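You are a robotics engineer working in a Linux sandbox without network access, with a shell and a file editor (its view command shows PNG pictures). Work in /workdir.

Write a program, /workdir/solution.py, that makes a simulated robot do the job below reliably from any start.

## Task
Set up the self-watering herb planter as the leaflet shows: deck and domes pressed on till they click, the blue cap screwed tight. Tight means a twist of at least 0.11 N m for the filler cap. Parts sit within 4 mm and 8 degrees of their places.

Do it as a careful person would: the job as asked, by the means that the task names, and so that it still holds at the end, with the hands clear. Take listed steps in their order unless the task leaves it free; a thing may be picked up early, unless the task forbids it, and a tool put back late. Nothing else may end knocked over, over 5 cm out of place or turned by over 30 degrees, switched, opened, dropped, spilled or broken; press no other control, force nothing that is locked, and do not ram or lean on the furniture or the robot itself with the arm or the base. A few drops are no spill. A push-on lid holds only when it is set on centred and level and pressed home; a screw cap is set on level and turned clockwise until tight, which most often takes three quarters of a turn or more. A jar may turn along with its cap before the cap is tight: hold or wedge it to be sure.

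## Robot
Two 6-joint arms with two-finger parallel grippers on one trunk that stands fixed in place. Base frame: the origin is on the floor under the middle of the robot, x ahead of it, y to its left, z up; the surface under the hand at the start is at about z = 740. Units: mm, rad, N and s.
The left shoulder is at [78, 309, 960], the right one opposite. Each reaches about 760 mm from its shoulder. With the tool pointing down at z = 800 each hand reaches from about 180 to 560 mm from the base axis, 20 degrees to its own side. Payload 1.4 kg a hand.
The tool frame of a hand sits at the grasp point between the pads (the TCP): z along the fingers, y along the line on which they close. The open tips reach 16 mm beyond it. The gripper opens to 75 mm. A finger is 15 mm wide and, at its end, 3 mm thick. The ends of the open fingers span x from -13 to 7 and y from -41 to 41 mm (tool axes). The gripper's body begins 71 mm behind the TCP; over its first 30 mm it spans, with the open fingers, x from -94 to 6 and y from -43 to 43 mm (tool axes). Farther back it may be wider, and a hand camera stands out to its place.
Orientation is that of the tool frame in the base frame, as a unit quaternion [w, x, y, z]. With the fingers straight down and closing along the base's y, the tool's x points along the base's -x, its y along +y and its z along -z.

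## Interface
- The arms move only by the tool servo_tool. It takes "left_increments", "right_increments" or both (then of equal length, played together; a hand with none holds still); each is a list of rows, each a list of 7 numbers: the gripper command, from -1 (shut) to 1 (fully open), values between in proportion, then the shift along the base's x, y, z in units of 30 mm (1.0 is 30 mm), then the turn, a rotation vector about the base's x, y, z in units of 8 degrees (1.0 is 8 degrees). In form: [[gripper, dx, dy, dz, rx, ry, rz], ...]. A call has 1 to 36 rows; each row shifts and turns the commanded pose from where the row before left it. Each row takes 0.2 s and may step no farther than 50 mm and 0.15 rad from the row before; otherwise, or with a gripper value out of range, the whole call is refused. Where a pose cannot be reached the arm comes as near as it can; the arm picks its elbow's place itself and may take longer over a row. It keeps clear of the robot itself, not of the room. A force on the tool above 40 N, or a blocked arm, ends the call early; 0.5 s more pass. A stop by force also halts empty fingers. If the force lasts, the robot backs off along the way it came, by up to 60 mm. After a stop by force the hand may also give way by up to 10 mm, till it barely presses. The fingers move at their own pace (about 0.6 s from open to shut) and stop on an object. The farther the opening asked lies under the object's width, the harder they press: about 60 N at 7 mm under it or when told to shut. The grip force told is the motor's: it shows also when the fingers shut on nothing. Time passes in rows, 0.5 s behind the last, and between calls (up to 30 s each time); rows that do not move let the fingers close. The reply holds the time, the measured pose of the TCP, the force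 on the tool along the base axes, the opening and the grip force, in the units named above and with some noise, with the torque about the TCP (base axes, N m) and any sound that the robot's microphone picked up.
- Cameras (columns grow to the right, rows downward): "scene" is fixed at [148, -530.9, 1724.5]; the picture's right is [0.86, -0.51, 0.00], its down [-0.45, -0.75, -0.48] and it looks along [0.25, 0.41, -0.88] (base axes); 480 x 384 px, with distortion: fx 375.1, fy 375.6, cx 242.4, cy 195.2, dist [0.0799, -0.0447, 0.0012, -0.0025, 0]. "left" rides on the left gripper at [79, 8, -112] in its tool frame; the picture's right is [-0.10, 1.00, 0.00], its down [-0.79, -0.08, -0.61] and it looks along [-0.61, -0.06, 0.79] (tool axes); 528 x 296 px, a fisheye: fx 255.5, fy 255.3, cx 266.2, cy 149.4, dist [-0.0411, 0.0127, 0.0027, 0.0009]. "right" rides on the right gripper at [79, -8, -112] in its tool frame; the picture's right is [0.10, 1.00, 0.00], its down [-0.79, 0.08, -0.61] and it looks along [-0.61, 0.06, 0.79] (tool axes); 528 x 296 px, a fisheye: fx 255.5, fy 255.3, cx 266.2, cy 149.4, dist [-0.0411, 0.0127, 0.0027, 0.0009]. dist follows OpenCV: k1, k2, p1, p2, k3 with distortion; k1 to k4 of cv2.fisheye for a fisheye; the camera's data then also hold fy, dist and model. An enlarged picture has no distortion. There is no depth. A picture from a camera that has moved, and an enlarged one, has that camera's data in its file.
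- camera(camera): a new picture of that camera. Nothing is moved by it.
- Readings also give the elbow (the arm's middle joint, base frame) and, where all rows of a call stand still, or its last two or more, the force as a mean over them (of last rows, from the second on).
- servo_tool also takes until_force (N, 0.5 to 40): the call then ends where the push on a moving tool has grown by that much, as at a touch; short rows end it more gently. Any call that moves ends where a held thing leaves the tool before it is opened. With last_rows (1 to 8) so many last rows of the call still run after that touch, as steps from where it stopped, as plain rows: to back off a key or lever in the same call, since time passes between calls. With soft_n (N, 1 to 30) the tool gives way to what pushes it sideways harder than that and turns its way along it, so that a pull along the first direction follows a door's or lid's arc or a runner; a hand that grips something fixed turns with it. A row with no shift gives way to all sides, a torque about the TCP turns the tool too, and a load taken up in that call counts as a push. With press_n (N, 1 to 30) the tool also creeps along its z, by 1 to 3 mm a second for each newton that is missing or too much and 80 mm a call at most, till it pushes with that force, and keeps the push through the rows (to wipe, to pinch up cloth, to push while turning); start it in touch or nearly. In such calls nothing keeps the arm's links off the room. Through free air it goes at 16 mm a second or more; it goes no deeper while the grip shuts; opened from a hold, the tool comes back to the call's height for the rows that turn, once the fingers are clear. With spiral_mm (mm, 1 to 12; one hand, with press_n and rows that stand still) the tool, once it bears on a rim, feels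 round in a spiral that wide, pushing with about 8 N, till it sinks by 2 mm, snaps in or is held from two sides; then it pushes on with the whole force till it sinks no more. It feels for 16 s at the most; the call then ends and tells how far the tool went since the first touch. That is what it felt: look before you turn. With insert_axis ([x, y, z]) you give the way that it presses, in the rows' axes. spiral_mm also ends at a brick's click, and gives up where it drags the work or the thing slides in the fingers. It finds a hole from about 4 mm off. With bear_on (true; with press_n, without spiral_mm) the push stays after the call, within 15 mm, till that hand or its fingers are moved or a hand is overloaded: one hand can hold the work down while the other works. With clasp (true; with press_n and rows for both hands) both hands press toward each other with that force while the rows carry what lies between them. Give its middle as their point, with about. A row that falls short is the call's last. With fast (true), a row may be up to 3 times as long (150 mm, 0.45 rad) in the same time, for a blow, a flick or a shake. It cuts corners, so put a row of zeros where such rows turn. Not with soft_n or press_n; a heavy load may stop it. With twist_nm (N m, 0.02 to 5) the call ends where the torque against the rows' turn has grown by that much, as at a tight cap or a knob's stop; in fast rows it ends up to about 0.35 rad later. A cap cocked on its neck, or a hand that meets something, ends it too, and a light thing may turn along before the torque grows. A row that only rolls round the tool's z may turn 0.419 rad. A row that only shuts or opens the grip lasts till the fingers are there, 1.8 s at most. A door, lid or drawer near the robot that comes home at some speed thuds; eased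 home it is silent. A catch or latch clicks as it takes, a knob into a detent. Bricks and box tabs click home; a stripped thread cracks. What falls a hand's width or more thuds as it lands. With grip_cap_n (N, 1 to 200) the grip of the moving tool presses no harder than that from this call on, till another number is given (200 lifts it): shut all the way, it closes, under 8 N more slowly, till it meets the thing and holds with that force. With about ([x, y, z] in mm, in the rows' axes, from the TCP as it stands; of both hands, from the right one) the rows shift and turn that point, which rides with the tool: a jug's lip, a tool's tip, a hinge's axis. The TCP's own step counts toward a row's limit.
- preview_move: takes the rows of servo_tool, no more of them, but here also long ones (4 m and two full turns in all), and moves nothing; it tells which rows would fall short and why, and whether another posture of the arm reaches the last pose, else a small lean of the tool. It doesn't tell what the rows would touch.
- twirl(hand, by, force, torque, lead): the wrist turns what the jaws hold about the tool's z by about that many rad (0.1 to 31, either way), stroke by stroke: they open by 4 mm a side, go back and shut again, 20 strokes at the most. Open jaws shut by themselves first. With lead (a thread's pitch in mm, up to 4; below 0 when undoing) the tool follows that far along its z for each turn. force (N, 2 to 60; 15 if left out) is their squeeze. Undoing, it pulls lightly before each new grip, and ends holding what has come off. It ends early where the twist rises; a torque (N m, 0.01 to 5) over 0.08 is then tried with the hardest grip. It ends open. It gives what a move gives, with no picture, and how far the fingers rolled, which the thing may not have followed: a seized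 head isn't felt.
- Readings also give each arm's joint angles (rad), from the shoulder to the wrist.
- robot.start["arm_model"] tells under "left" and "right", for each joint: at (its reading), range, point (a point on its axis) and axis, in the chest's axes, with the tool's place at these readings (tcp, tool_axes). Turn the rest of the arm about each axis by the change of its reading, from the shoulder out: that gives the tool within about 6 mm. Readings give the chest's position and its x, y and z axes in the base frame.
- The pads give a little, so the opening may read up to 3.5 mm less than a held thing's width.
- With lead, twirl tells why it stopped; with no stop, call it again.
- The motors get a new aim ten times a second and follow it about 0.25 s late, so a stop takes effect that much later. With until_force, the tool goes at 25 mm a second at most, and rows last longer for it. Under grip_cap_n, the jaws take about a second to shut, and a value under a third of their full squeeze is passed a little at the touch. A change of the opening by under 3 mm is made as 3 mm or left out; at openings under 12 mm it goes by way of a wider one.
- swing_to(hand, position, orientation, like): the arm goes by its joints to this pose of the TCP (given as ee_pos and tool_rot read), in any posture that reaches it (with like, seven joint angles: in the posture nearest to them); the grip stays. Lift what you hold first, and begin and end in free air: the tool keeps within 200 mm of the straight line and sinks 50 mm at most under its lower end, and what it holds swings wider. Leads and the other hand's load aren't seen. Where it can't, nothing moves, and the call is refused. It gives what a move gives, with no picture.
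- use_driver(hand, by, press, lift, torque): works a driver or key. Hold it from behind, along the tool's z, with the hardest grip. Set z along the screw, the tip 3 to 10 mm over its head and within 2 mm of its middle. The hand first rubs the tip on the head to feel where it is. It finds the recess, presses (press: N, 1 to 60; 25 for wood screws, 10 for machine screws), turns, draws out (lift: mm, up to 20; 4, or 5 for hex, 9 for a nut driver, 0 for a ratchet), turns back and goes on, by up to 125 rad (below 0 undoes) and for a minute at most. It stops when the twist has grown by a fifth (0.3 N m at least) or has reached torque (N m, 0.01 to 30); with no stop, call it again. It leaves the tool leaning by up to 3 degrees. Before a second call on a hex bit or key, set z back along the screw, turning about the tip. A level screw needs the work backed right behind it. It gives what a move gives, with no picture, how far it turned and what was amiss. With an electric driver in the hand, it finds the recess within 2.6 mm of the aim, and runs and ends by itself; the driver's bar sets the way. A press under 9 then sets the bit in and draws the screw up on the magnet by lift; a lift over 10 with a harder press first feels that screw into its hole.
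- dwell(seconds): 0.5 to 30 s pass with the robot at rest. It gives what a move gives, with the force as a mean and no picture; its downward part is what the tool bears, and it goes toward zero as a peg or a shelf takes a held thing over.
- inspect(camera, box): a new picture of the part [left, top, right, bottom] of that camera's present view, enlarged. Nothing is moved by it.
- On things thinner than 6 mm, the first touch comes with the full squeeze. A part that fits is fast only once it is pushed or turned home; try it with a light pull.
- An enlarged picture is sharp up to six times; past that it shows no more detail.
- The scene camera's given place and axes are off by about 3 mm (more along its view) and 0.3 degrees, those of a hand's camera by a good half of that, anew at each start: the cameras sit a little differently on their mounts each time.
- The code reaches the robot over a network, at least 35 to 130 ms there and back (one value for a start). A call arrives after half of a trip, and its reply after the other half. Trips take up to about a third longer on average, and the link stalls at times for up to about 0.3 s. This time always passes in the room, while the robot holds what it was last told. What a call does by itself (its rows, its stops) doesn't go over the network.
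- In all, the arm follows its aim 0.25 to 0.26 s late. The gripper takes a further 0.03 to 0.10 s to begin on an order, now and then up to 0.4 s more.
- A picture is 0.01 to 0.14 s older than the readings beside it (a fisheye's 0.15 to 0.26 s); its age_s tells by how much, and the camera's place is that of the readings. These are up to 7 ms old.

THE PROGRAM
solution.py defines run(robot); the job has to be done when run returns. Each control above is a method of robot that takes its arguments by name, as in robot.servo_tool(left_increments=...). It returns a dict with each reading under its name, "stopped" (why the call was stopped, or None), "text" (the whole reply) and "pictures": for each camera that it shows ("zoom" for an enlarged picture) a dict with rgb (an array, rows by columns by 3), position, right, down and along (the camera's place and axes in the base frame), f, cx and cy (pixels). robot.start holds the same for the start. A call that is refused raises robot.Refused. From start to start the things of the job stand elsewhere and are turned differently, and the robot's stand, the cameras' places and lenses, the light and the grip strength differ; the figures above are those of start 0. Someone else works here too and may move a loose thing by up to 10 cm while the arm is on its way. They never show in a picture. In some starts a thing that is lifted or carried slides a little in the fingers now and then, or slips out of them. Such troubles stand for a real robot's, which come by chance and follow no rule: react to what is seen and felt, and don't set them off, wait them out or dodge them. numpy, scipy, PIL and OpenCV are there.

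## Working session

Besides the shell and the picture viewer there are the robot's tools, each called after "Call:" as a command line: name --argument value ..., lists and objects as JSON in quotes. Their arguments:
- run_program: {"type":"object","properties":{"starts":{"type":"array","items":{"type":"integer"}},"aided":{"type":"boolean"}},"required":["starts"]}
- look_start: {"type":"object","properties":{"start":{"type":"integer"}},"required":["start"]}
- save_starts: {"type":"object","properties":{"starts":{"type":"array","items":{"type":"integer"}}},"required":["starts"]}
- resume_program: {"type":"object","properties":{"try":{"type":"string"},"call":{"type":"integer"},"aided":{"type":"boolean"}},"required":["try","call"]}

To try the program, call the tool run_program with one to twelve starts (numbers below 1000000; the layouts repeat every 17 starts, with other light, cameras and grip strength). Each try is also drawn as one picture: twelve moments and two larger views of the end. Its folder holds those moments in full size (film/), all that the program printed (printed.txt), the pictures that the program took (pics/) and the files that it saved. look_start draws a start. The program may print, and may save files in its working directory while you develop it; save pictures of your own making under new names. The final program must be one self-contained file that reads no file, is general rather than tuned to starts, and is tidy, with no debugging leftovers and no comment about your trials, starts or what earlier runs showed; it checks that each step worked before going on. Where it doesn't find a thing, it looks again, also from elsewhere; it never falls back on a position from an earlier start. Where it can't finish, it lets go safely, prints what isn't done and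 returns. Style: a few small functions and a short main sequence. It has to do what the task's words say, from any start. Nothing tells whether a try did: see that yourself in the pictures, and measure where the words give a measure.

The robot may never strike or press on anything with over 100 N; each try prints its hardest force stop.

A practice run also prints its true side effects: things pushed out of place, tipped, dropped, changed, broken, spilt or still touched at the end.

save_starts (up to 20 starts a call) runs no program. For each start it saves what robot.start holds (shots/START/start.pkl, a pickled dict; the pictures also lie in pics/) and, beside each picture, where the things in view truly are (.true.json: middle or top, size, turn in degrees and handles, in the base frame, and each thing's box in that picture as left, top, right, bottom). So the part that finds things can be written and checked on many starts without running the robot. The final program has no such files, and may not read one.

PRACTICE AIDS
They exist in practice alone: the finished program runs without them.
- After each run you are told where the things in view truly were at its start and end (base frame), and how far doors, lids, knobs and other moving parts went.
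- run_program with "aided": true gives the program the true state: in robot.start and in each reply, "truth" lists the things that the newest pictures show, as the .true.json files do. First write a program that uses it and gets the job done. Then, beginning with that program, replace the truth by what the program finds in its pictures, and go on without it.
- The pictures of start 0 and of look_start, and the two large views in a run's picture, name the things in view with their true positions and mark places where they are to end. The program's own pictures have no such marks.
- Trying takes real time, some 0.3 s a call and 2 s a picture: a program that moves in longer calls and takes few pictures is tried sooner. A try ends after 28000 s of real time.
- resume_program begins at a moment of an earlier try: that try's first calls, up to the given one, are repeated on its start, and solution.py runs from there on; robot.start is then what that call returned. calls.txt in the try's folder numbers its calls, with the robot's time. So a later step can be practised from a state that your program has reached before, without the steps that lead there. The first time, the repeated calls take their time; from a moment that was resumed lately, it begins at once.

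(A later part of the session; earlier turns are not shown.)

```bash
cd /workdir && ls && wc -l src/*.py dev/*.py && cat build.sh && cat src/a_base.py src/b_shapes.py
```

```text
all.png
build.sh
dev
m.png
mont.py
pics
res.sh
runs
shots
solution.py
src
start0
    90 src/a_base.py
   157 src/b_shapes.py
   230 src/c_vision.py
   256 src/d_arm.py
   132 src/e_find.py
    98 src/f_parts.py
   262 src/g_plan.py
   190 src/h_bench.py
   329 src/i_handle.py
   119 src/z_main.py
    15 dev/an.py
    10 dev/calall.py
    14 dev/dbg.py
    76 dev/geo.py
    26 dev/kin0.py
    27 dev/lg.py
    43 dev/off.py
    41 dev/p10.py
    20 dev/p11.py
    17 dev/p12.py
    39 dev/p13.py
    49 dev/p8.py
    18 dev/p9.py
    27 dev/pbase.py
     9 dev/sh.py
    11 dev/sh2.py
    56 dev/sim.py
    20 dev/st.py
    69 dev/trace.py
    25 dev/x0.py
    18 dev/x1.py
    13 dev/x2.py
    12 dev/x3.py
    18 dev/x4.py
     9 dev/x5.py
    16 dev/x6.py
    11 dev/x7.py
  2572 total
#!/bin/sh
# usage: build.sh [probe]   (dev build)
cd /workdir; if [ -n "$1" ]; then cat src/[a-y]*.py dev/trace.py dev/$1.py > solution.py; else cat src/*.py dev/trace.py > solution.py; fi; python -c "import solution"
"""Sets up the self-watering herb planter in the order of its leaflet.

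The scene camera tells roughly where the parts are. Every grasp and every fit is then steered by the
hand's own camera, by matching outlines of the parts' known shapes, since the arms' readings are off.
Poses are 4 x 4 matrices; a part's origin is the middle of its underside. Units: mm, rad, N.
"""
import re
from contextlib import suppress
from functools import cache, cached_property

import cv2
import numpy as np
from scipy.optimize import least_squares
from scipy.spatial import ConvexHull
from scipy.spatial.transform import Rotation

TABLE = 740.0
UP = np.array([0.0, 0.0, 1.0])
HANDS = ("left", "right")
norm, inv, rad = np.linalg.norm, np.linalg.inv, np.radians


class Trouble(Exception):
    """A step did not work out."""


class OutOfReach(Trouble):
    """An arm cannot get to a pose."""


class Dropped(Trouble):
    """A part is no longer in the hand."""


# ---------------------------------------------------------------- poses

def turn(vector):
    return cv2.Rodrigues(np.asarray(vector, float))[0]


def turn_vector(matrix):
    return Rotation.from_matrix(matrix).as_rotvec()


def pose(position=(0, 0, 0), axes=None, yaw=0.0):
    result = np.eye(4)
    result[:3, :3] = turn(UP * yaw) if axes is None else axes
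    result[:3, 3] = position
    return result


def nudge(six):
    return pose(six[:3], turn(six[3:]))


def apply(frame, points):
    return np.asarray(points, float) @ frame[:3, :3].T + frame[:3, 3]


def gap(a, b):
    """Shift and turn, in the outer axes, that lead from pose a to pose b."""
    return np.r_[b[:3, 3] - a[:3, 3], turn_vector(b[:3, :3] @ a[:3, :3].T)]


def raised(frame, height):
    return pose(UP * height) @ frame


def levelled(frame, height):
    return pose((*frame[:2, 3], height), yaw=yaw_of(frame))


def turned_about(point, vector):
    return pose(point, turn(vector)) @ pose(-point)


def yaw_of(frame):
    return np.arctan2(frame[1, 0], frame[0, 0])


def lean(a, b):
    """Angle between the z axes of two poses."""
    return np.arccos(np.clip(a[:3, 2] @ b[:3, 2], -1, 1))


def tool_pose(position, heading, tilt):
    """Fingers that point down, lean toward the heading by tilt, and close on a level line."""
    return pose(position, turn(UP * heading) @ turn([0, -tilt, 0]) @ np.diag([-1.0, 1, -1]))


# ---------------------------------------------------------------- shapes

class Solid:
    """A convex piece of a part."""

    def __init__(self, points, colour=None):
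        hull = ConvexHull(points)
        self.colour, self.points = colour, hull.points[hull.vertices]
        self.planes = np.unique(hull.equations.round(5), axis=0)
        edges = [(np.delete(face, k), i, j) for i, face in enumerate(hull.simplices)
                 for k, j in enumerate(hull.neighbors[i])
                 if i < j and hull.equations[i, :3] @ hull.equations[j, :3] < 0.99999]
        self.ends = hull.points[np.array([edge[0] for edge in edges])]
        self.sides = hull.equations[np.array([edge[1:] for edge in edges])]
        self.middle = (self.points.min(0) + self.points.max(0)) / 2
        self.radius = norm(self.points - self.middle, axis=1).max()

    def outline(self, eye, spacing):
        """Points, tangents and outward directions along the outline seen from eye."""
        facing = self.sides @ np.r_[eye, 1] > 0
        chosen = facing[:, 0] != facing[:, 1]
        start, run = self.ends[chosen, 0], self.ends[chosen, 1] - self.ends[chosen, 0]
        length = norm(run, axis=1)
        total = np.r_[0, np.cumsum(length)]
        along = np.arange(spacing / 2, total[-1], spacing)
        k = np.searchsorted(total, along) - 1
        points = start[k] + run[k] * ((along - total[k]) / length[k])[:, None]
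        return points, run[k] / length[k, None], self.sides[chosen][k, :, :3].sum(1)

    def hides(self, eye, points, margin=0.0, reach=1.0):
        """Which rays from eye meet the piece before they have gone reach times the way to the points."""
        rays = points - eye
        near = norm(np.cross(self.middle - eye, rays), axis=1) < (self.radius + abs(margin) * 2) * norm(rays, axis=1)
        rate = rays[near] @ self.planes[:, :3].T
        rate[np.abs(rate) < 1e-9] = 1e-9
        cut = (margin - self.planes @ np.r_[eye, 1]) / rate
        enter = np.where(rate < 0, cut, 0).max(1, initial=0)
        near[near] = enter < np.where(rate > 0, cut, reach).min(1, initial=reach)
        return near


def circle(x, y, z, radius, count=48):
    angle = np.arange(count) * 2 * np.pi / count
    return np.c_[x + radius * np.cos(angle), y + radius * np.sin(angle), np.full(count, z)]


def lathe(profile, colour=None, x=0.0, y=0.0):
    return Solid(np.vstack([circle(x, y, z, radius) for z, radius in profile]), colour)


def block(xs, ys, zs, colour=None):
    return Solid([(x, y, z) for x in xs for y in ys for z in zs], colour)


def slab(profile, colour):
    """The planter's rounded oblong, drawn in by an inset at each height."""
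    return Solid(np.vstack([circle(x * 144, y * 54, z, 6 - inset, 16) for z, inset in profile
                            for x in (-1, 1) for y in (-1, 1)]), colour)


def rim(points, colour, dark_inside=True, half=0):
    """A level edge within a part, anticlockwise, with a darker side: a hole or a socket's top.

    Of a hole, half picks what is near the eye (1) or far from it (-1)."""
    following = np.roll(points, -1, axis=0)
    tangents = (following - points) / norm(following - points, axis=1)[:, None]
    return (points + following) / 2, tangents, np.cross(tangents, UP) * (-1 if dark_inside else 1), colour, half


def oblong(x, y, z, a, b, count=3):
    corners = np.array([(x - a, y - b, z), (x + a, y - b, z), (x + a, y + b, z), (x - a, y + b, z)])
    return np.vstack([np.linspace(corners[k], corners[(k + 1) % 4], count * (2 - k % 2), endpoint=False)
                      for k in range(4)])


class Shape:
    """Solids give the outline; rims lie within it and may be hidden by the walls; covers hide other things."""

    def __init__(self, solids, rims=(), walls=(), covers=None, round_=True):
        self.solids, self.rims, self.walls, self.round = list(solids), list(rims), list(walls), round_
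        self.covers = covers or self.solids
        self.points = np.vstack([solid.points for solid in self.solids])
        self.height = self.points[:, 2].max()
        self.radius = norm(self.points[:, :2], axis=1).max()


CUP_X, CUP_Y, SLOT_Y = (-100.0, -30.0, 40.0), 8.0, -44.0
FLOAT_XY, NECK_XY, FIN_XY = (110.0, -28.0), (110.0, 22.0), (5.0, 50.0)
FLOOR, RIM, DECK_TOP = 6.0, 65.0, 12.0
DECK_Z = RIM - 7.0
TOP = DECK_Z + DECK_TOP


def trough_body():
    return slab([(0, 5.9), (0.8, 3), (3, 0.8), (6, 0), (RIM - 1.5, 0), (RIM - 0.4, 0.4), (RIM, 1.5)], "trough")


def trough_shape():
    sockets = [(x, CUP_Y, FLOOR + 14, 5.25, 9.5) for x in CUP_X] + [(*FLOAT_XY, FLOOR + 22, 9.6, 14)]
    rims = [rim(circle(x, y, z - 1.5, inner, 24), "trough") for x, y, z, inner, _ in sockets]
    rims += [rim(circle(x, y, z, outer, 32), "trough", False) for x, y, z, _, outer in sockets]
    rims += [rim(oblong(0, 0, RIM - 0.5, 147.4, 57.4, 16), "trough", half=1)]
    walls = [block((-150, 150), (s * 57, s * 60), (0, RIM - 1)) for s in (-1, 1)]
    walls += [block((s * 147, s * 150), (-60, 60), (0, RIM - 1)) for s in (-1, 1)]
    covers = walls + [lathe([(0, outer), (z, outer)], None, x, y) for x, y, z, _, outer in sockets]
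    return Shape([trough_body()], rims, walls, covers, round_=False)


def deck_shape(z=0.0, more=()):
    top = z + DECK_TOP
    fin = Solid([(FIN_XY[0] + x * (35 - a), FIN_XY[1] + y * (4 - b), top + h) for x in (-1, 1) for y in (-1, 1)
                 for h, a, b in ((0, 0, 1), (0, 1, 0), (21, 0, 1), (21, 1, 0), (22, 1, 1))], "deck")
    fittings = [fin, lathe([(top, 13), (top + 12, 13)], "deck", *NECK_XY)]
    fittings += [block((x - 10.4, x + 10.4), (SLOT_Y - 6.9, SLOT_Y + 6.9), (top, top + 14), "deck") for x in CUP_X]
    rims = [rim(oblong(x, SLOT_Y, top + 12.7, 6.4, 2.9), "deck") for x in CUP_X]
    rims += [rim(circle(*NECK_XY, top + 12, 8.9, 24), "deck")]
    rims += [rim(circle(x, CUP_Y, top - 1.5 + 1.3 * half, 20.5, 40), "deck", half=half) for x in CUP_X for half in (1, -1)]
    return Shape([slab([(top - 3, 0), (top, 0)], "deck"), *fittings, *more], rims, [fin], round_=False)


def marker_shape(colour):
    stem = Solid([(x * (6 - c), y * (2.5 - c), z) for x in (-1, 1) for y in (-1, 1)
                  for z, c in ((0, 0.8), (0.8, 0), (25, 0))], colour)
    return Shape([block((-18, 18), (-2.5, 2.5), (24, 44), colour), stem], round_=False)


MARKERS = ("basil", "thyme", "mint")
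SHAPES = {
    "trough": trough_shape(),
    "deck": deck_shape(),
    "planter": deck_shape(DECK_Z, [trough_body()]),
    "rack": Shape([block((-11, 11), (-8, 8), (0, 22), "wood")]),
    "wick": Shape([lathe([(0, 4.2), (0.8, 5), (39.2, 5), (40, 4.2)], "wick")]),
    "float": Shape([lathe([(0, 8), (1, 9), (16, 9), (17, 8)], "float"),
                    lathe([(16, 3), (81.3, 3), (82, 2.3)], "float")]),
    "cup": Shape([lathe([(0, 17.1), (2.4, 19.1), (29, 19.1)], "cup"), lathe([(27.9, 25), (31, 25)], "cup"),
                  lathe([(30, 19.9), (41.2, 19.9), (43, 18.9)], "cup")]),
    "pellet": Shape([lathe([(0, 13.7), (2.3, 16), (46.7, 16)], "pellet")]),
    "dome": Shape([lathe([(0, 24), (34.8, 24), (41.4, 20.9), (45, 14.7)], "dome")]),
    "cap": Shape([lathe([(0, 17.6), (16, 17.6), (17, 16.6)], "cap")]),
    **{name: marker_shape(name) for name in MARKERS},
}

# Cross sections of a finger: place along the tool's z, its back edge in x, its thickness.
FINGER = ((16, -7, 3), (0, -19, 6), (-14, -31, 11), (-30, -48, 22), (-42, -70, 31), (-62, -94, 32))
FINGER_PIECES = [Solid([(x, y, z) for z, back, thick in pair for x in (6.5, back) for y in (0, thick)])
                 for pair in zip(FINGER, FINGER[1:])]
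PALM = block((-94, 6), (-46, 46), (-105, -60))


def gripper_pieces(tool, opening):
    """The solids of a gripper, each with its pose."""
    mirror = np.diag([1.0, -1, 1, 1])
    return [(PALM, tool)] + [(piece, tool @ side @ pose((0, opening / 2, 0)))
                             for side in (np.eye(4), mirror) for piece in FINGER_PIECES]
```

```bash
cd /workdir && cat src/c_vision.py src/d_arm.py
```

```text
# ---------------------------------------------------------------- seeing

WOOD = np.array([0.22, -0.45])
# Each colour as ranges of log(red / green), log(blue / green) and log(green), all taken against the table's.
COLOURS = {
    "trough": ((-0.75, -0.24), (-0.12, 0.42), (-1.9, 0.6)),
    "deck": ((-0.30, -0.08), (0.22, 0.58), (-0.35, 1.2)),
    "wick": ((0.17, 0.58), (-0.18, 0.25), (-1.3, 0.25)),
    "float": ((0.62, 3.0), (-0.3, 0.9), (-3.0, 0.1)),
    "cup": ((-0.5, -0.09), (0.24, 0.8), (-4.0, -0.72)),
    "pellet": ((-0.11, 0.28), (0.10, 0.45), (-2.4, -0.55)),
    "dome": ((-0.42, -0.06), (0.08, 0.6), (-0.5, 0.45)),
    "cap": ((-1.6, -0.33), (0.68, 2.0), (-2.4, 0.2)),
    "basil": ((-1.8, -0.36), (-0.6, 0.16), (-1.2, 0.4)),
    "thyme": ((-0.08, 0.7), (0.58, 1.9), (-2.0, 0.1)),
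    "mint": ((-0.2, 0.15), (-2.6, -0.45), (-0.6, 0.7)),
    "wood": ((-0.09, 0.12), (-0.25, 0.14), (-1.1, 0.6)),
    "finger": ((-0.45, 0.0), (0.15, 0.8), (-4.0, -0.55)),
}


def tones(rgb):
    log = np.log(rgb + 4)
    return np.stack([log[..., 0] - log[..., 1], log[..., 2] - log[..., 1], log[..., 1]], -1)


def sample(image, pixels):
    flat = pixels.reshape(-1, 2).astype(np.float32)
    rows = np.resize(flat, (len(flat) // 256 + 1, 256, 2))
    values = cv2.remap(image, rows, None, cv2.INTER_LINEAR, borderMode=cv2.BORDER_REPLICATE)
    return values.reshape(-1, *image.shape[2:])[:len(flat)].reshape(pixels.shape[:-1] + image.shape[2:])


def camera_pose(picture):
    axes = np.array([picture["right"], picture["down"], picture["along"]], float).T
    return pose(picture["position"], Rotation.from_matrix(axes).as_matrix())


def project(lens, points):
    """Pixels of points that are given in the camera's axes."""
    x, y, z = np.moveaxis(points, -1, 0)
    k = lens.get("dist")
    if lens.get("model") == "fisheye":
        off = np.hypot(x, y) + 1e-9
        angle = np.arctan2(off, z)
        scale = angle * np.polyval([k[3], k[2], k[1], k[0], 1], angle ** 2) / off
    else:
        scale = 1 / np.maximum(z, 1.0)
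        if k is not None:
            scale = scale * np.polyval([k[1], k[0], 1], np.minimum((x * x + y * y) * scale ** 2, 1.0))
    return np.stack([lens["cx"] + lens["f"] * x * scale, lens["cy"] + lens.get("fy", lens["f"]) * y * scale], -1)


def rays(lens, pixels):
    """Directions, in the camera's axes, of the lines of sight through pixels."""
    flat = (np.asarray(pixels, float) - (lens["cx"], lens["cy"])) / lens["f"]
    if lens.get("model") != "fisheye":
        return np.c_[flat, np.ones(len(flat))]
    seen = norm(flat, axis=1) + 1e-9
    angle = seen / (1 + lens["dist"][0] * seen ** 2 + lens["dist"][1] * seen ** 4)
    return np.c_[flat * (np.sin(angle) / seen)[:, None], np.cos(angle)]


class View:
    """A picture, with the table's tone in it to judge colours by."""

    def __init__(self, picture, wood=None, enlarged=False):
        self.lens, self.zoom = picture, picture["f"] / 255
        self.rgb = cv2.GaussianBlur(picture["rgb"].astype(np.float32), (0, 0), 0.7)
        self.tones = tones(cv2.GaussianBlur(self.rgb, (0, 0), 0.7))
        self.size = np.array(self.rgb.shape[1::-1])
        self.camera, self.hiders = None, []
        tint = WOOD if wood is None else wood[:2]
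        flat = self.tones[::2, ::2].reshape(-1, 3)
        woody = flat[(np.abs(flat[:, :2] - tint) < (0.08, 0.14)).all(1) & (flat[:, 2] > 4)]
        if len(woody) > (0 if wood is None else 0.1 * len(flat)) and not enlarged:
            wood = np.r_[np.median(woody[:, :2], axis=0), np.percentile(woody[:, 2], 60)]
        self.wood = np.r_[WOOD, 4.8] if wood is None else wood

    def mask(self, colour):
        """How well each pixel has that colour, from 0 to 1."""
        low, high = np.array(COLOURS[colour], np.float32).T + self.wood.astype(np.float32)
        inside = np.minimum(self.tones - low, high - self.tones) / np.float32((0.06, 0.08, 0.2)) + 0.5
        return np.prod(cv2.split(np.clip(inside, 0, 1)), axis=0)

    def likeness(self, colour, pixels):
        """A milder mask at some pixels, which allows for shade and gloss."""
        low, high = np.array(COLOURS[colour]).T
        tone = sample(self.tones, pixels) - self.wood
        excess = np.maximum(np.maximum(low - tone, tone - high) + (0.02, 0.02, 0.1), 0) / (0.13, 0.18, 0.9)
        return np.exp(-(excess ** 2).sum(-1))

    @cached_property
    def clear(self):
        """Which pixels are not covered by the hiders."""
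        clear = np.ones(self.rgb.shape[:2], np.float32)
        for solid, frame in self.hiders:
            points = apply(frame, solid.outline(inv(frame)[:3, 3], 6.0)[0])
            if (points[:, 2] > 1).sum() > 2:
                pixels = np.clip(project(self.lens, points[points[:, 2] > 1]), -3000, 3000)
                cv2.fillConvexPoly(clear, cv2.convexHull(pixels.astype(np.int32)), 0)
        return clear

    def shows(self, points, border=3):
        pixels = project(self.lens, points)
        return (points[:, 2] > 10) & (pixels > border).all(1) & (pixels < self.size - 1 - border).all(1)


def edge_points(view, shape, placed, hiders=(), step=5.0):
    """The visible edges of a shape whose pose in the camera's axes is placed.

    Gives points (in the shape's axes), their pixels, the image normals toward the outer or darker side,
    each point's colour and whether it lies on a rim. Hiders are solids with poses in the camera's axes."""
    eye = inv(placed)[:3, 3]
    distance = norm(shape.points - eye, axis=1).mean()
    spacing = np.clip(step * distance / view.lens["f"], shape.radius / 60, max(shape.radius / 8, 1.5))
    groups = []
    for solid in shape.solids:
        points, tangents, outward = solid.outline(eye, spacing)
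        keep = view.shows(apply(placed, points))
        for other in shape.solids:
            if other is not solid:
                keep[keep] = ~other.hides(eye, points[keep], 0.3, 9.0 if other.colour == solid.colour else 0.98)
        groups.append((points[keep], tangents[keep], outward[keep], solid.colour, False))
    for points, tangents, outward, colour, half in shape.rims:
        keep = view.shows(apply(placed, points)) & (eye[2] - points[:, 2] > 0.25 * norm(eye - points, axis=1))
        keep &= half * ((points - eye) * outward).sum(1) >= 0
        for wall in shape.walls:
            keep[keep] = ~wall.hides(eye, points[keep])
        groups.append((points[keep], tangents[keep], outward[keep], colour, True))
    points, tangents, outward = (np.vstack([group[k] for group in groups]) for k in range(3))
    colours, on_rim = (np.concatenate([np.full(len(group[0]), group[k]) for group in groups]) for k in (3, 4))
    keep = np.ones(len(points), bool)
    for solid, frame in hiders:
        local = inv(frame)
        keep[keep] = ~solid.hides(local[:3, 3], apply(local @ placed, points[keep]), 1.0)
    points = points[keep]
    pixels = project(view.lens, apply(placed, points))
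    along, out = (project(view.lens, apply(placed, points + 0.1 * way[keep])) - pixels for way in (tangents, outward))
    normals = along[:, ::-1] * (1, -1) / (norm(along, axis=1)[:, None] + 1e-9)
    normals *= np.sign((normals * out).sum(1))[:, None]
    return points, pixels, normals, colours[keep], on_rim[keep]


def edge_strength(view, pixels, normals, colours, on_rim, offsets):
    """How much the picture looks like each edge at offsets (half a pixel apart) along its normal."""
    spots = pixels[:, None] + offsets[None, :, None] * normals[:, None]
    value = np.sqrt(sample(view.rgb, spots) + 2)
    change = np.zeros(value.shape)
    change[:, 2:-2] = value[:, 4:] - value[:, :-4]
    own = np.zeros(value.shape[:2])
    for colour in set(colours):
        own[colours == colour] = view.likeness(colour, spots[colours == colour])
    inner = np.maximum(np.roll(own, 4, axis=1), np.roll(own, 7, axis=1))
    outer = np.minimum(np.roll(own, -5, axis=1), np.roll(own, -8, axis=1))
    slope = np.where(on_rim[:, None], np.maximum(-change.sum(2), 0) / 1.73, norm(change, axis=2))
    weight = np.sqrt(inner) * np.where(on_rim[:, None], 1, 0.25 + 0.75 * np.clip(1 - outer / (inner + 0.02), 0, 1))
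    weight[:, :8] = weight[:, -8:] = 0
    return slope, weight


def match_edges(view, shape, placed, hiders, span):
    """For each visible edge point the three likeliest places of the edge within span pixels."""
    points, pixels, normals, colours, on_rim = edge_points(view, shape, placed, hiders)
    if not len(points):
        return None
    offsets = np.arange(-np.ceil(span) - 4, np.ceil(span) + 4.1, 0.5)
    slope, weight = edge_strength(view, pixels, normals, colours, on_rim, offsets)
    before, after = np.roll(slope, 1, axis=1), np.roll(slope, -1, axis=1)
    score = np.where((slope >= before) & (slope > after), weight * slope ** 2 / (slope ** 2 + 0.5 ** 2), 0)
    best = np.argsort(-score, axis=1)[:, :3]
    score, slope, before, after = (np.take_along_axis(v, best, 1) for v in (score, slope, before, after))
    places = offsets[best] + 0.25 * (after - before) / np.maximum(2 * slope - before - after, 1e-6)
    return view, points, normals, places + (pixels * normals).sum(1)[:, None], np.where(score > 0.12, score, 0)


def slide_onto(view, shape, placed, hiders, span):
    """Turns the line of sight by up to span pixels till the shape's outline lies on its colour."""
    _, pixels, normals, colours, on_rim = edge_points(view, shape, placed, hiders, 8.0)
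    if (~on_rim).sum() < 8:
        return placed
    span *= view.zoom
    step = max(1.5, span / 20)
    grid = np.arange(-span, span + 0.1, step)
    shifts = np.stack(np.meshgrid(grid, grid), -1).reshape(-1, 2)
    score = -0.1 * (~on_rim).sum() * (norm(shifts, axis=1) / span) ** 2
    for colour in set(colours[~on_rim]):
        chosen = (colours == colour) & ~on_rim
        mask = cv2.GaussianBlur(view.mask(colour), (0, 0), step / 2)
        for side in (1, -1):
            spots = (pixels - side * (1 + step) * normals)[chosen][:, None] + shifts
            score += side * sample(mask, spots).sum(0)
    lens, middle = view.lens, pixels.mean(0)
    old, new = (np.r_[(p - (lens["cx"], lens["cy"])) / lens["f"], 1] for p in (middle, middle + shifts[score.argmax()]))
    return pose(axes=turn(np.cross(old, new) / norm(old) / norm(new))) @ placed


def edge_misses(match, placed, swell, scale):
    """How far each edge lies from its likeliest place, how that changes with the pose, and how far to trust it."""
    view, points, normals, places, scores = match
    moved = apply(placed, points)
    steps = np.eye(3)[:, None] * 1e-3
    now = (project(view.lens, moved) * normals).sum(1)
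    rates = ((project(view.lens, moved + steps) * normals).sum(2) - now).T @ placed[:3, :3] / 1e-3
    misses = places - now[:, None] - swell
    weights = scores / (1 + (misses / scale) ** 2) ** 2 / max(scale, 1.0) ** 2
    best = np.arange(len(points)), weights.argmax(1)
    return misses[best], np.c_[rates, np.cross(points, rates), np.ones(len(points))], weights[best]


def fit_shape(views, shape, guess, doubt, hiders=(), span=8.0, prior=None):
    """Fits a shape's pose (in the camera's axes) to the edges in pictures from one place.

    Doubt is how far (mm, rad, in the shape's own axes) the pose may lie from the prior, or else the guess; span is
    how far to seek, in pixels of a plain picture. Blur may swell all edges alike, so that is fitted too.
    Gives the pose, the share of the edges that were found, and the pose's covariance."""
    placed, prior, swell = guess.copy(), guess if prior is None else prior, 0.0
    stiffness = np.diag(1 / np.r_[doubt[:5], 0.001 if shape.round else doubt[5], 0.5] ** 2)
    for widths in np.geomspace([max(span * view.zoom, 3.0) for view in views], 2.0, 5):
        matches = [(match_edges(view, shape, placed, hiders, width), width) for view, width in zip(views, widths)]
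        if not any(match for match, _ in matches):
            return guess, 0.0, inv(stiffness)[:6, :6]
        for part in np.geomspace(0.67, 0.27, 4):
            misses, rates, weights = map(np.concatenate, zip(*(edge_misses(match, placed, swell, max(part * width, 0.6))
                                                              for match, width in matches if match)))
            information = rates.T @ (rates * weights[:, None]) + stiffness
            pull = rates.T @ (misses * weights) + stiffness @ np.r_[gap(np.eye(4), inv(placed) @ prior), -swell]
            step = np.linalg.solve(information, pull)
            placed, swell = placed @ nudge(step[:6]), swell + step[6]
    return placed, ((weights > 0) & (np.abs(misses) < 1.5)).sum() / max(len(misses), 20), inv(information)[:6, :6]


# ---------------------------------------------------------------- arms

UPPER_ARM, FOREARM, WRIST_LINK = 264.05, np.array([-59.9, 245.0]), 74.0
WRIST_TO_TCP = np.array([43.9, 0.0, 166.3])
LOW = np.array([-2.5, -1.45, 0.12, -1.47, -1.45, -1.98])
HIGH = np.array([2.5, 1.98, 2.95, 1.47, 1.45, 1.98])
STIFFNESS = np.array([80.0, 80, 80, 10, 10, 10])
# In rad of the command: what friction and sag take, and the play that the readings do not show.
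FRICTION = np.array([10, 28, 16.5, 18, 18, 20]) / 1000
SAG = np.array([0, -5, -3, -1, 0, 0]) / 1000
PLAY = np.array([2.5, 0.5, 0.5, 2.5, 1.5, 0]) / 1000
OPEN = 75.0


def spin(axis, angles):
    """Poses that are turned about the x, y or z axis by each of the angles."""
    frames = np.tile(np.eye(4), np.shape(angles) + (1, 1))
    i, j = (axis + 1) % 3, (axis + 2) % 3
    frames[..., i, i] = frames[..., j, j] = np.cos(angles)
    frames[..., j, i] = np.sin(angles)
    frames[..., i, j] = -frames[..., j, i]
    return frames


LINKS = ((2, (0, 0, 0)), (1, (20, 0, 0)), (1, (0, 0, UPPER_ARM)), (1, (FOREARM[0], 0, FOREARM[1])),
         (0, (0, 0, WRIST_LINK)), (2, (0, 0, 0)))


def chain(base, joints):
    """The poses of the six joints and of the tool."""
    frames = [base]
    for k, (axis, shift) in enumerate(LINKS):
        frames.append(frames[-1] @ pose(shift) @ spin(axis, joints[..., k]))
    return frames[1:] + [frames[-1] @ pose(WRIST_TO_TCP)]


def jacobian(base, joints, point=None):
    """How each joint shifts and turns the tool, or a point that rides with it."""
    *frames, tool = chain(base, joints)
    axes = np.array([frame[:3, axis] for frame, (axis, _) in zip(frames, LINKS)])
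    return np.vstack([np.cross(axes, (tool[:3, 3] if point is None else point) - np.array(frames)[:, :3, 3]).T, axes.T])


def solve_joints(base, tools):
    """Joint angles for tool poses, elbow up; not a number where the arm is too short."""
    tools = inv(base) @ tools
    wrist = tools[..., :3, 3] - tools[..., :3, :3] @ WRIST_TO_TCP
    first = np.arctan2(wrist[..., 1], wrist[..., 0])
    local = spin(2, -first) @ tools
    pitch = np.arctan2(local[..., 0, 2], local[..., 2, 2]) % (2 * np.pi)
    out = np.hypot(wrist[..., 0], wrist[..., 1]) - 20 - WRIST_LINK * np.sin(pitch)
    up = wrist[..., 2] - WRIST_LINK * np.cos(pitch)
    length = norm(FOREARM)
    cosine = (out ** 2 + up ** 2 - UPPER_ARM ** 2 - length ** 2) / (2 * UPPER_ARM * length)
    bend = np.arccos(np.where(np.abs(cosine) <= 1, cosine, np.nan))
    second = np.arctan2(out, up) - np.arctan2(length * np.sin(bend), UPPER_ARM + length * np.cos(bend))
    third = bend - np.arctan2(*FOREARM)
    return np.stack([first, second, third, pitch - second - third, -np.arcsin(np.clip(local[..., 1, 2], -1, 1)),
                     np.arctan2(local[..., 1, 0], local[..., 1, 1])], -1)


def eased(count):
    """Shares of a way, row by row, that start softly and end more softly."""
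    speed = np.minimum(np.minimum(np.arange(1, count + 1) / 2, np.arange(count, 0, -1) / 4), 1)
    return np.cumsum(speed) / speed.sum()


class Arm:
    """One arm, steered in its joints so that their friction can be allowed for.

    Joint angles and poses are the true ones as far as they are known: the readings plus learned offsets."""

    def __init__(self, robot, side, sounds):
        self.robot, self.side, self.sounds = robot, side, sounds
        self.inward = 1 if side == "right" else -1
        self.base = self.true_base = pose((60, -300 * self.inward, 960))
        self.offsets, self.slack, self.bias = np.zeros(6), np.zeros(6), SAG
        self.friction, self.opening_asked, self.burden, self.holding = FRICTION, OPEN, 0.0, False
        self.read(robot.start)
        self.aim = self.as_read(self.reading)
        self.lens = robot.start["pictures"][side]
        self.mount = self.seen_mount = inv(self.aim) @ camera_pose(self.lens)

    def as_read(self, joints):
        return chain(self.base, joints)[-1]

    def forward(self, joints):
        return chain(self.true_base, joints)[-1]

    def solve(self, tools):
        """Joint angles for tool poses; not a number where they are out of reach."""
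        joints = solve_joints(self.true_base, tools)
        fine = ((joints - self.offsets > LOW) & (joints - self.offsets < HIGH)).all(-1, keepdims=True)
        return np.where(fine, joints, np.nan)

    def around(self, bearing, radius, height, heading=0.0, tilt=0.0):
        """A tool pose told from the shoulder, in degrees that count toward the other arm."""
        bearing, heading = rad(bearing) * self.inward, rad(bearing + heading) * self.inward
        place = self.base[:2, 3] + radius * np.array([np.cos(bearing), np.sin(bearing)])
        return tool_pose((*place, height), heading, rad(tilt))

    @property
    def joints(self):
        return self.reading + self.offsets - self.slack

    @property
    def place(self):
        return self.forward(self.joints)

    @property
    def camera(self):
        return self.place @ self.mount

    def read(self, reply):
        joints = np.delete(reply[self.side + "_joint angles"], 2) - (0, 0, 0, 0, np.pi / 2, 0)
        joints *= (self.inward, 1, 1, 1, self.inward, self.inward)
        rates = jacobian(self.base, joints)[:3]
        miss = reply[self.side + "_ee_pos"] - self.as_read(joints)[:3, 3]
        self.reading = joints + rates.T @ np.linalg.solve(rates @ rates.T + np.eye(3) * 200 ** 2, miss)
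        self.opening, self.reply = reply[self.side + "_opening"], reply

    def send(self, commands, **options):
        """Plays joint commands, one a row; tells whether all of them ran."""
        rows, grip = [], self.opening_asked / OPEN * 2 - 1
        for target in self.as_read(np.array(commands)) if len(commands) else [self.aim]:
            step = gap(self.aim, target)
            parts = int(np.ceil(max(norm(step[:3]) / 49, norm(step[3:]) / 0.148, 1)))
            rows += [[grip, *(step / parts / np.repeat([30, rad(8)], 3)).tolist()]] * parts
            self.aim = target
        for batch in np.array_split(rows, (len(rows) + 35) // 36):
            self.read(self.robot.servo_tool(**{self.side + "_increments": batch.tolist()}, **options))
            text = self.reply["text"]
            trace("sent", self, len(batch))  # DEV
            self.sounds += re.findall(r"\b(snap|pop)\b", text)
            stopped = self.reply["stopped"] or "now the measured one" in text or "out of reach" in text
            if stopped:
                self.rest()
            if self.holding and self.opening < 2:
                raise Dropped
            if stopped:
                return False
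        return True

    def rest(self):
        """Sets the command to where the arm is."""
        self.aim = self.as_read(self.reading)
        x, y, z, w = Rotation.from_matrix(self.aim[:3, :3]).as_quat()
        with suppress(self.robot.Refused):
            self.read(self.robot.swing_to(hand=self.side, position=self.aim[:3, 3].tolist(), orientation=[w, x, y, z]))

    def drag(self, joints):
        """What friction takes of the commands; at the shoulder it grows with the reach."""
        reach = norm(chain(np.eye(4), joints)[4][:2, 3])
        return self.friction + np.eye(6)[1] * (reach - 415) * 6e-5

    def load(self, force, joints):
        """How far the commands have to lie beyond the joints for the fingertips to exert a force."""
        tips = apply(self.forward(joints), (0, 0, 10))
        return force @ jacobian(self.true_base, joints, tips)[:3] / 1000 / STIFFNESS

    def follow(self, path, speeds=40.0, push=0.0, free=True, least=6, **options):
        """Goes through joint angles at speeds in mm a row, and ends pushing down with a force."""
        path = np.vstack([self.joints, path])
        tools = self.forward(path)
        steps = np.array([gap(a, b) for a, b in zip(tools, tools[1:])])
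        effort = np.maximum(norm(steps[:, :3], axis=1), norm(steps[:, 3:], axis=1) * 330) / speeds
        effort = np.r_[0, np.cumsum(np.maximum(effort, np.abs(np.diff(path, axis=0)).max(1) / 0.2) + 1e-6)]
        times = eased(max(least, int(effort[-1] + 3))) * effort[-1]
        course = np.vstack([path[:1], np.stack([np.interp(times, effort, joint) for joint in path.T], 1)])
        way, mark, commands = np.zeros(6), path[0], []
        for k, joints in enumerate(course):
            ahead = course[min(k + (3 if k == 0 else 1), len(course) - 1)] - mark
            moving = (np.abs(ahead) > 0.0015) | (ahead * way > 0)
            way, mark = np.where(moving, np.sign(ahead), way), np.where(moving, joints, mark)
            self.slack = np.where(way == 0, self.slack, way * PLAY)
            still = joints - self.offsets + self.slack + self.bias + self.load(self.burden * UP, joints)
            commands.append(still + way * self.drag(joints))
        last, load = commands[-1], self.load(-push * UP, path[-1])
        ending = [last + load / 2, last + load, last + load] if push else [last, still]
        done = self.send([(commands[0] + self.reading + self.bias) / 2, *commands, *ending], **options)
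        trace("follow", self, path, way, free and done and not push)  # DEV
        if done and free and not push:
            miss = np.clip(path[-1] - self.joints, -0.015, 0.015) * (np.abs(course[-1] - course[-6:][0]) > 0.003)
            self.bias = np.clip(self.bias + 0.2 * miss, SAG - 0.015, SAG + 0.015)
            self.friction = np.clip(self.friction + 0.1 * miss * way, FRICTION * 0.6, FRICTION * 1.6)
        return done

    def line(self, *tools, start=None):
        """Joint angles along straight ways from pose to pose."""
        frames = []
        for a, b in zip((self.place if start is None else start, *tools), tools):
            step = gap(a, b)
            count = int(max(norm(step[:3]) / 10, norm(step[3:]) / 0.05)) + 1
            frames += [pose(a[:3, 3] + step[:3] * u, turn(step[3:] * u) @ a[:3, :3])
                       for u in np.linspace(0, 1, count + 1)[1:]]
        return self.solve(np.array(frames))

    def glide(self, *tools, speed=12.0, **options):
        path = self.line(*tools)
        if np.isnan(path[-1]).any():
            raise OutOfReach(f"the {self.side} arm does not reach")
        return self.follow(path[~np.isnan(path).any(1)], speed, **options)

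    def trim(self, frame, goal, free_way, radius=18.0):
        """Brings a pose that rides with the tool in line with a goal, by the wrist, which is the most exact.

        It may lie off along the free way, and may lean; its yaw counts as a shift at the radius."""
        wanted = np.zeros((3, 6))
        wanted[:2, :3], wanted[2, 5] = np.linalg.svd(free_way[None])[2][1:], radius
        local, before = inv(self.place) @ frame, np.inf
        for _ in range(3):
            frame = self.place @ local
            miss = wanted @ gap(frame, goal)
            if not 0.9 < norm(miss) < before:
                break
            rates, before = wanted @ jacobian(self.true_base, self.joints, frame[:3, 3])[:, 3:], norm(miss)
            step = np.linalg.solve(rates.T @ rates + 200 * np.eye(3), rates.T @ miss)
            self.follow([self.joints + np.r_[0, 0, 0, np.clip(step, -0.05, 0.05)]], least=3)

    def dip(self, frame, goal, depth, radius=18.0):
        """Lowers a pose that rides with the tool to a goal, by the shoulder alone so that it cannot stray.

        From there it goes on straight down by a depth, with the wrist's help."""
        local = inv(self.place) @ frame
        rates = jacobian(self.true_base, self.joints, frame[:3, 3])[:3]
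        self.trim(frame, goal, rates[:, 1], radius)
        entry = self.joints + np.eye(6)[1] * min(goal[2, 3] - 1.5 - (self.place @ local)[2, 3], 0) / rates[2, 1]
        rates = rates * (0, 1, 0, 1, 1, 0)
        step = rates.T @ np.linalg.solve(rates @ rates.T + 40 ** 2 * np.eye(3), -depth * UP)
        self.follow([entry, entry + step], np.array([4, 2.5]), free=False)

    def rub(self, frame, goal, sway):
        """Drags a pose that rides with the tool round a goal under it, in a growing spiral and swaying about its axis."""
        angles, sizes = np.linspace(0, 7 * np.pi, 29), np.linspace(0.25, 1, 29)
        frames = [pose(9 * size * np.array([np.cos(angle), np.sin(angle), 0])) @ goal
                  @ pose(yaw=sway * size * np.sin(1.4 * angle)) for angle, size in zip(angles, sizes)]
        path = self.solve(np.array([*frames, goal, raised(goal, -2.5)]) @ inv(frame) @ self.place)
        if np.isfinite(path).all():
            self.follow(path, np.r_[7 * sizes, 4, 2], free=False)

    def bear(self, force):
        """Pushes for a moment with a force on what the fingertips rest on."""
        start, load = self.reading + self.bias, self.load(force, self.joints)
        load += np.sign(load) * self.drag(self.joints) * (np.abs(load) > 0.02)
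        rows = int(norm(gap(self.as_read(start), self.as_read(start + load))[:3]) / 46) + 1
        ramp = start + np.linspace(0, 1, rows + 1)[:, None] * load
        self.send([*ramp[1:], ramp[-1], ramp[-1], *ramp[-2::-1]])

    def relax(self):
        self.send([self.reading + self.bias + self.load(self.burden * UP, self.joints)])

    def grip(self, opening, force=200):
        self.opening_asked = float(np.clip(opening, 0, OPEN))
        self.send([], grip_cap_n=force)
```

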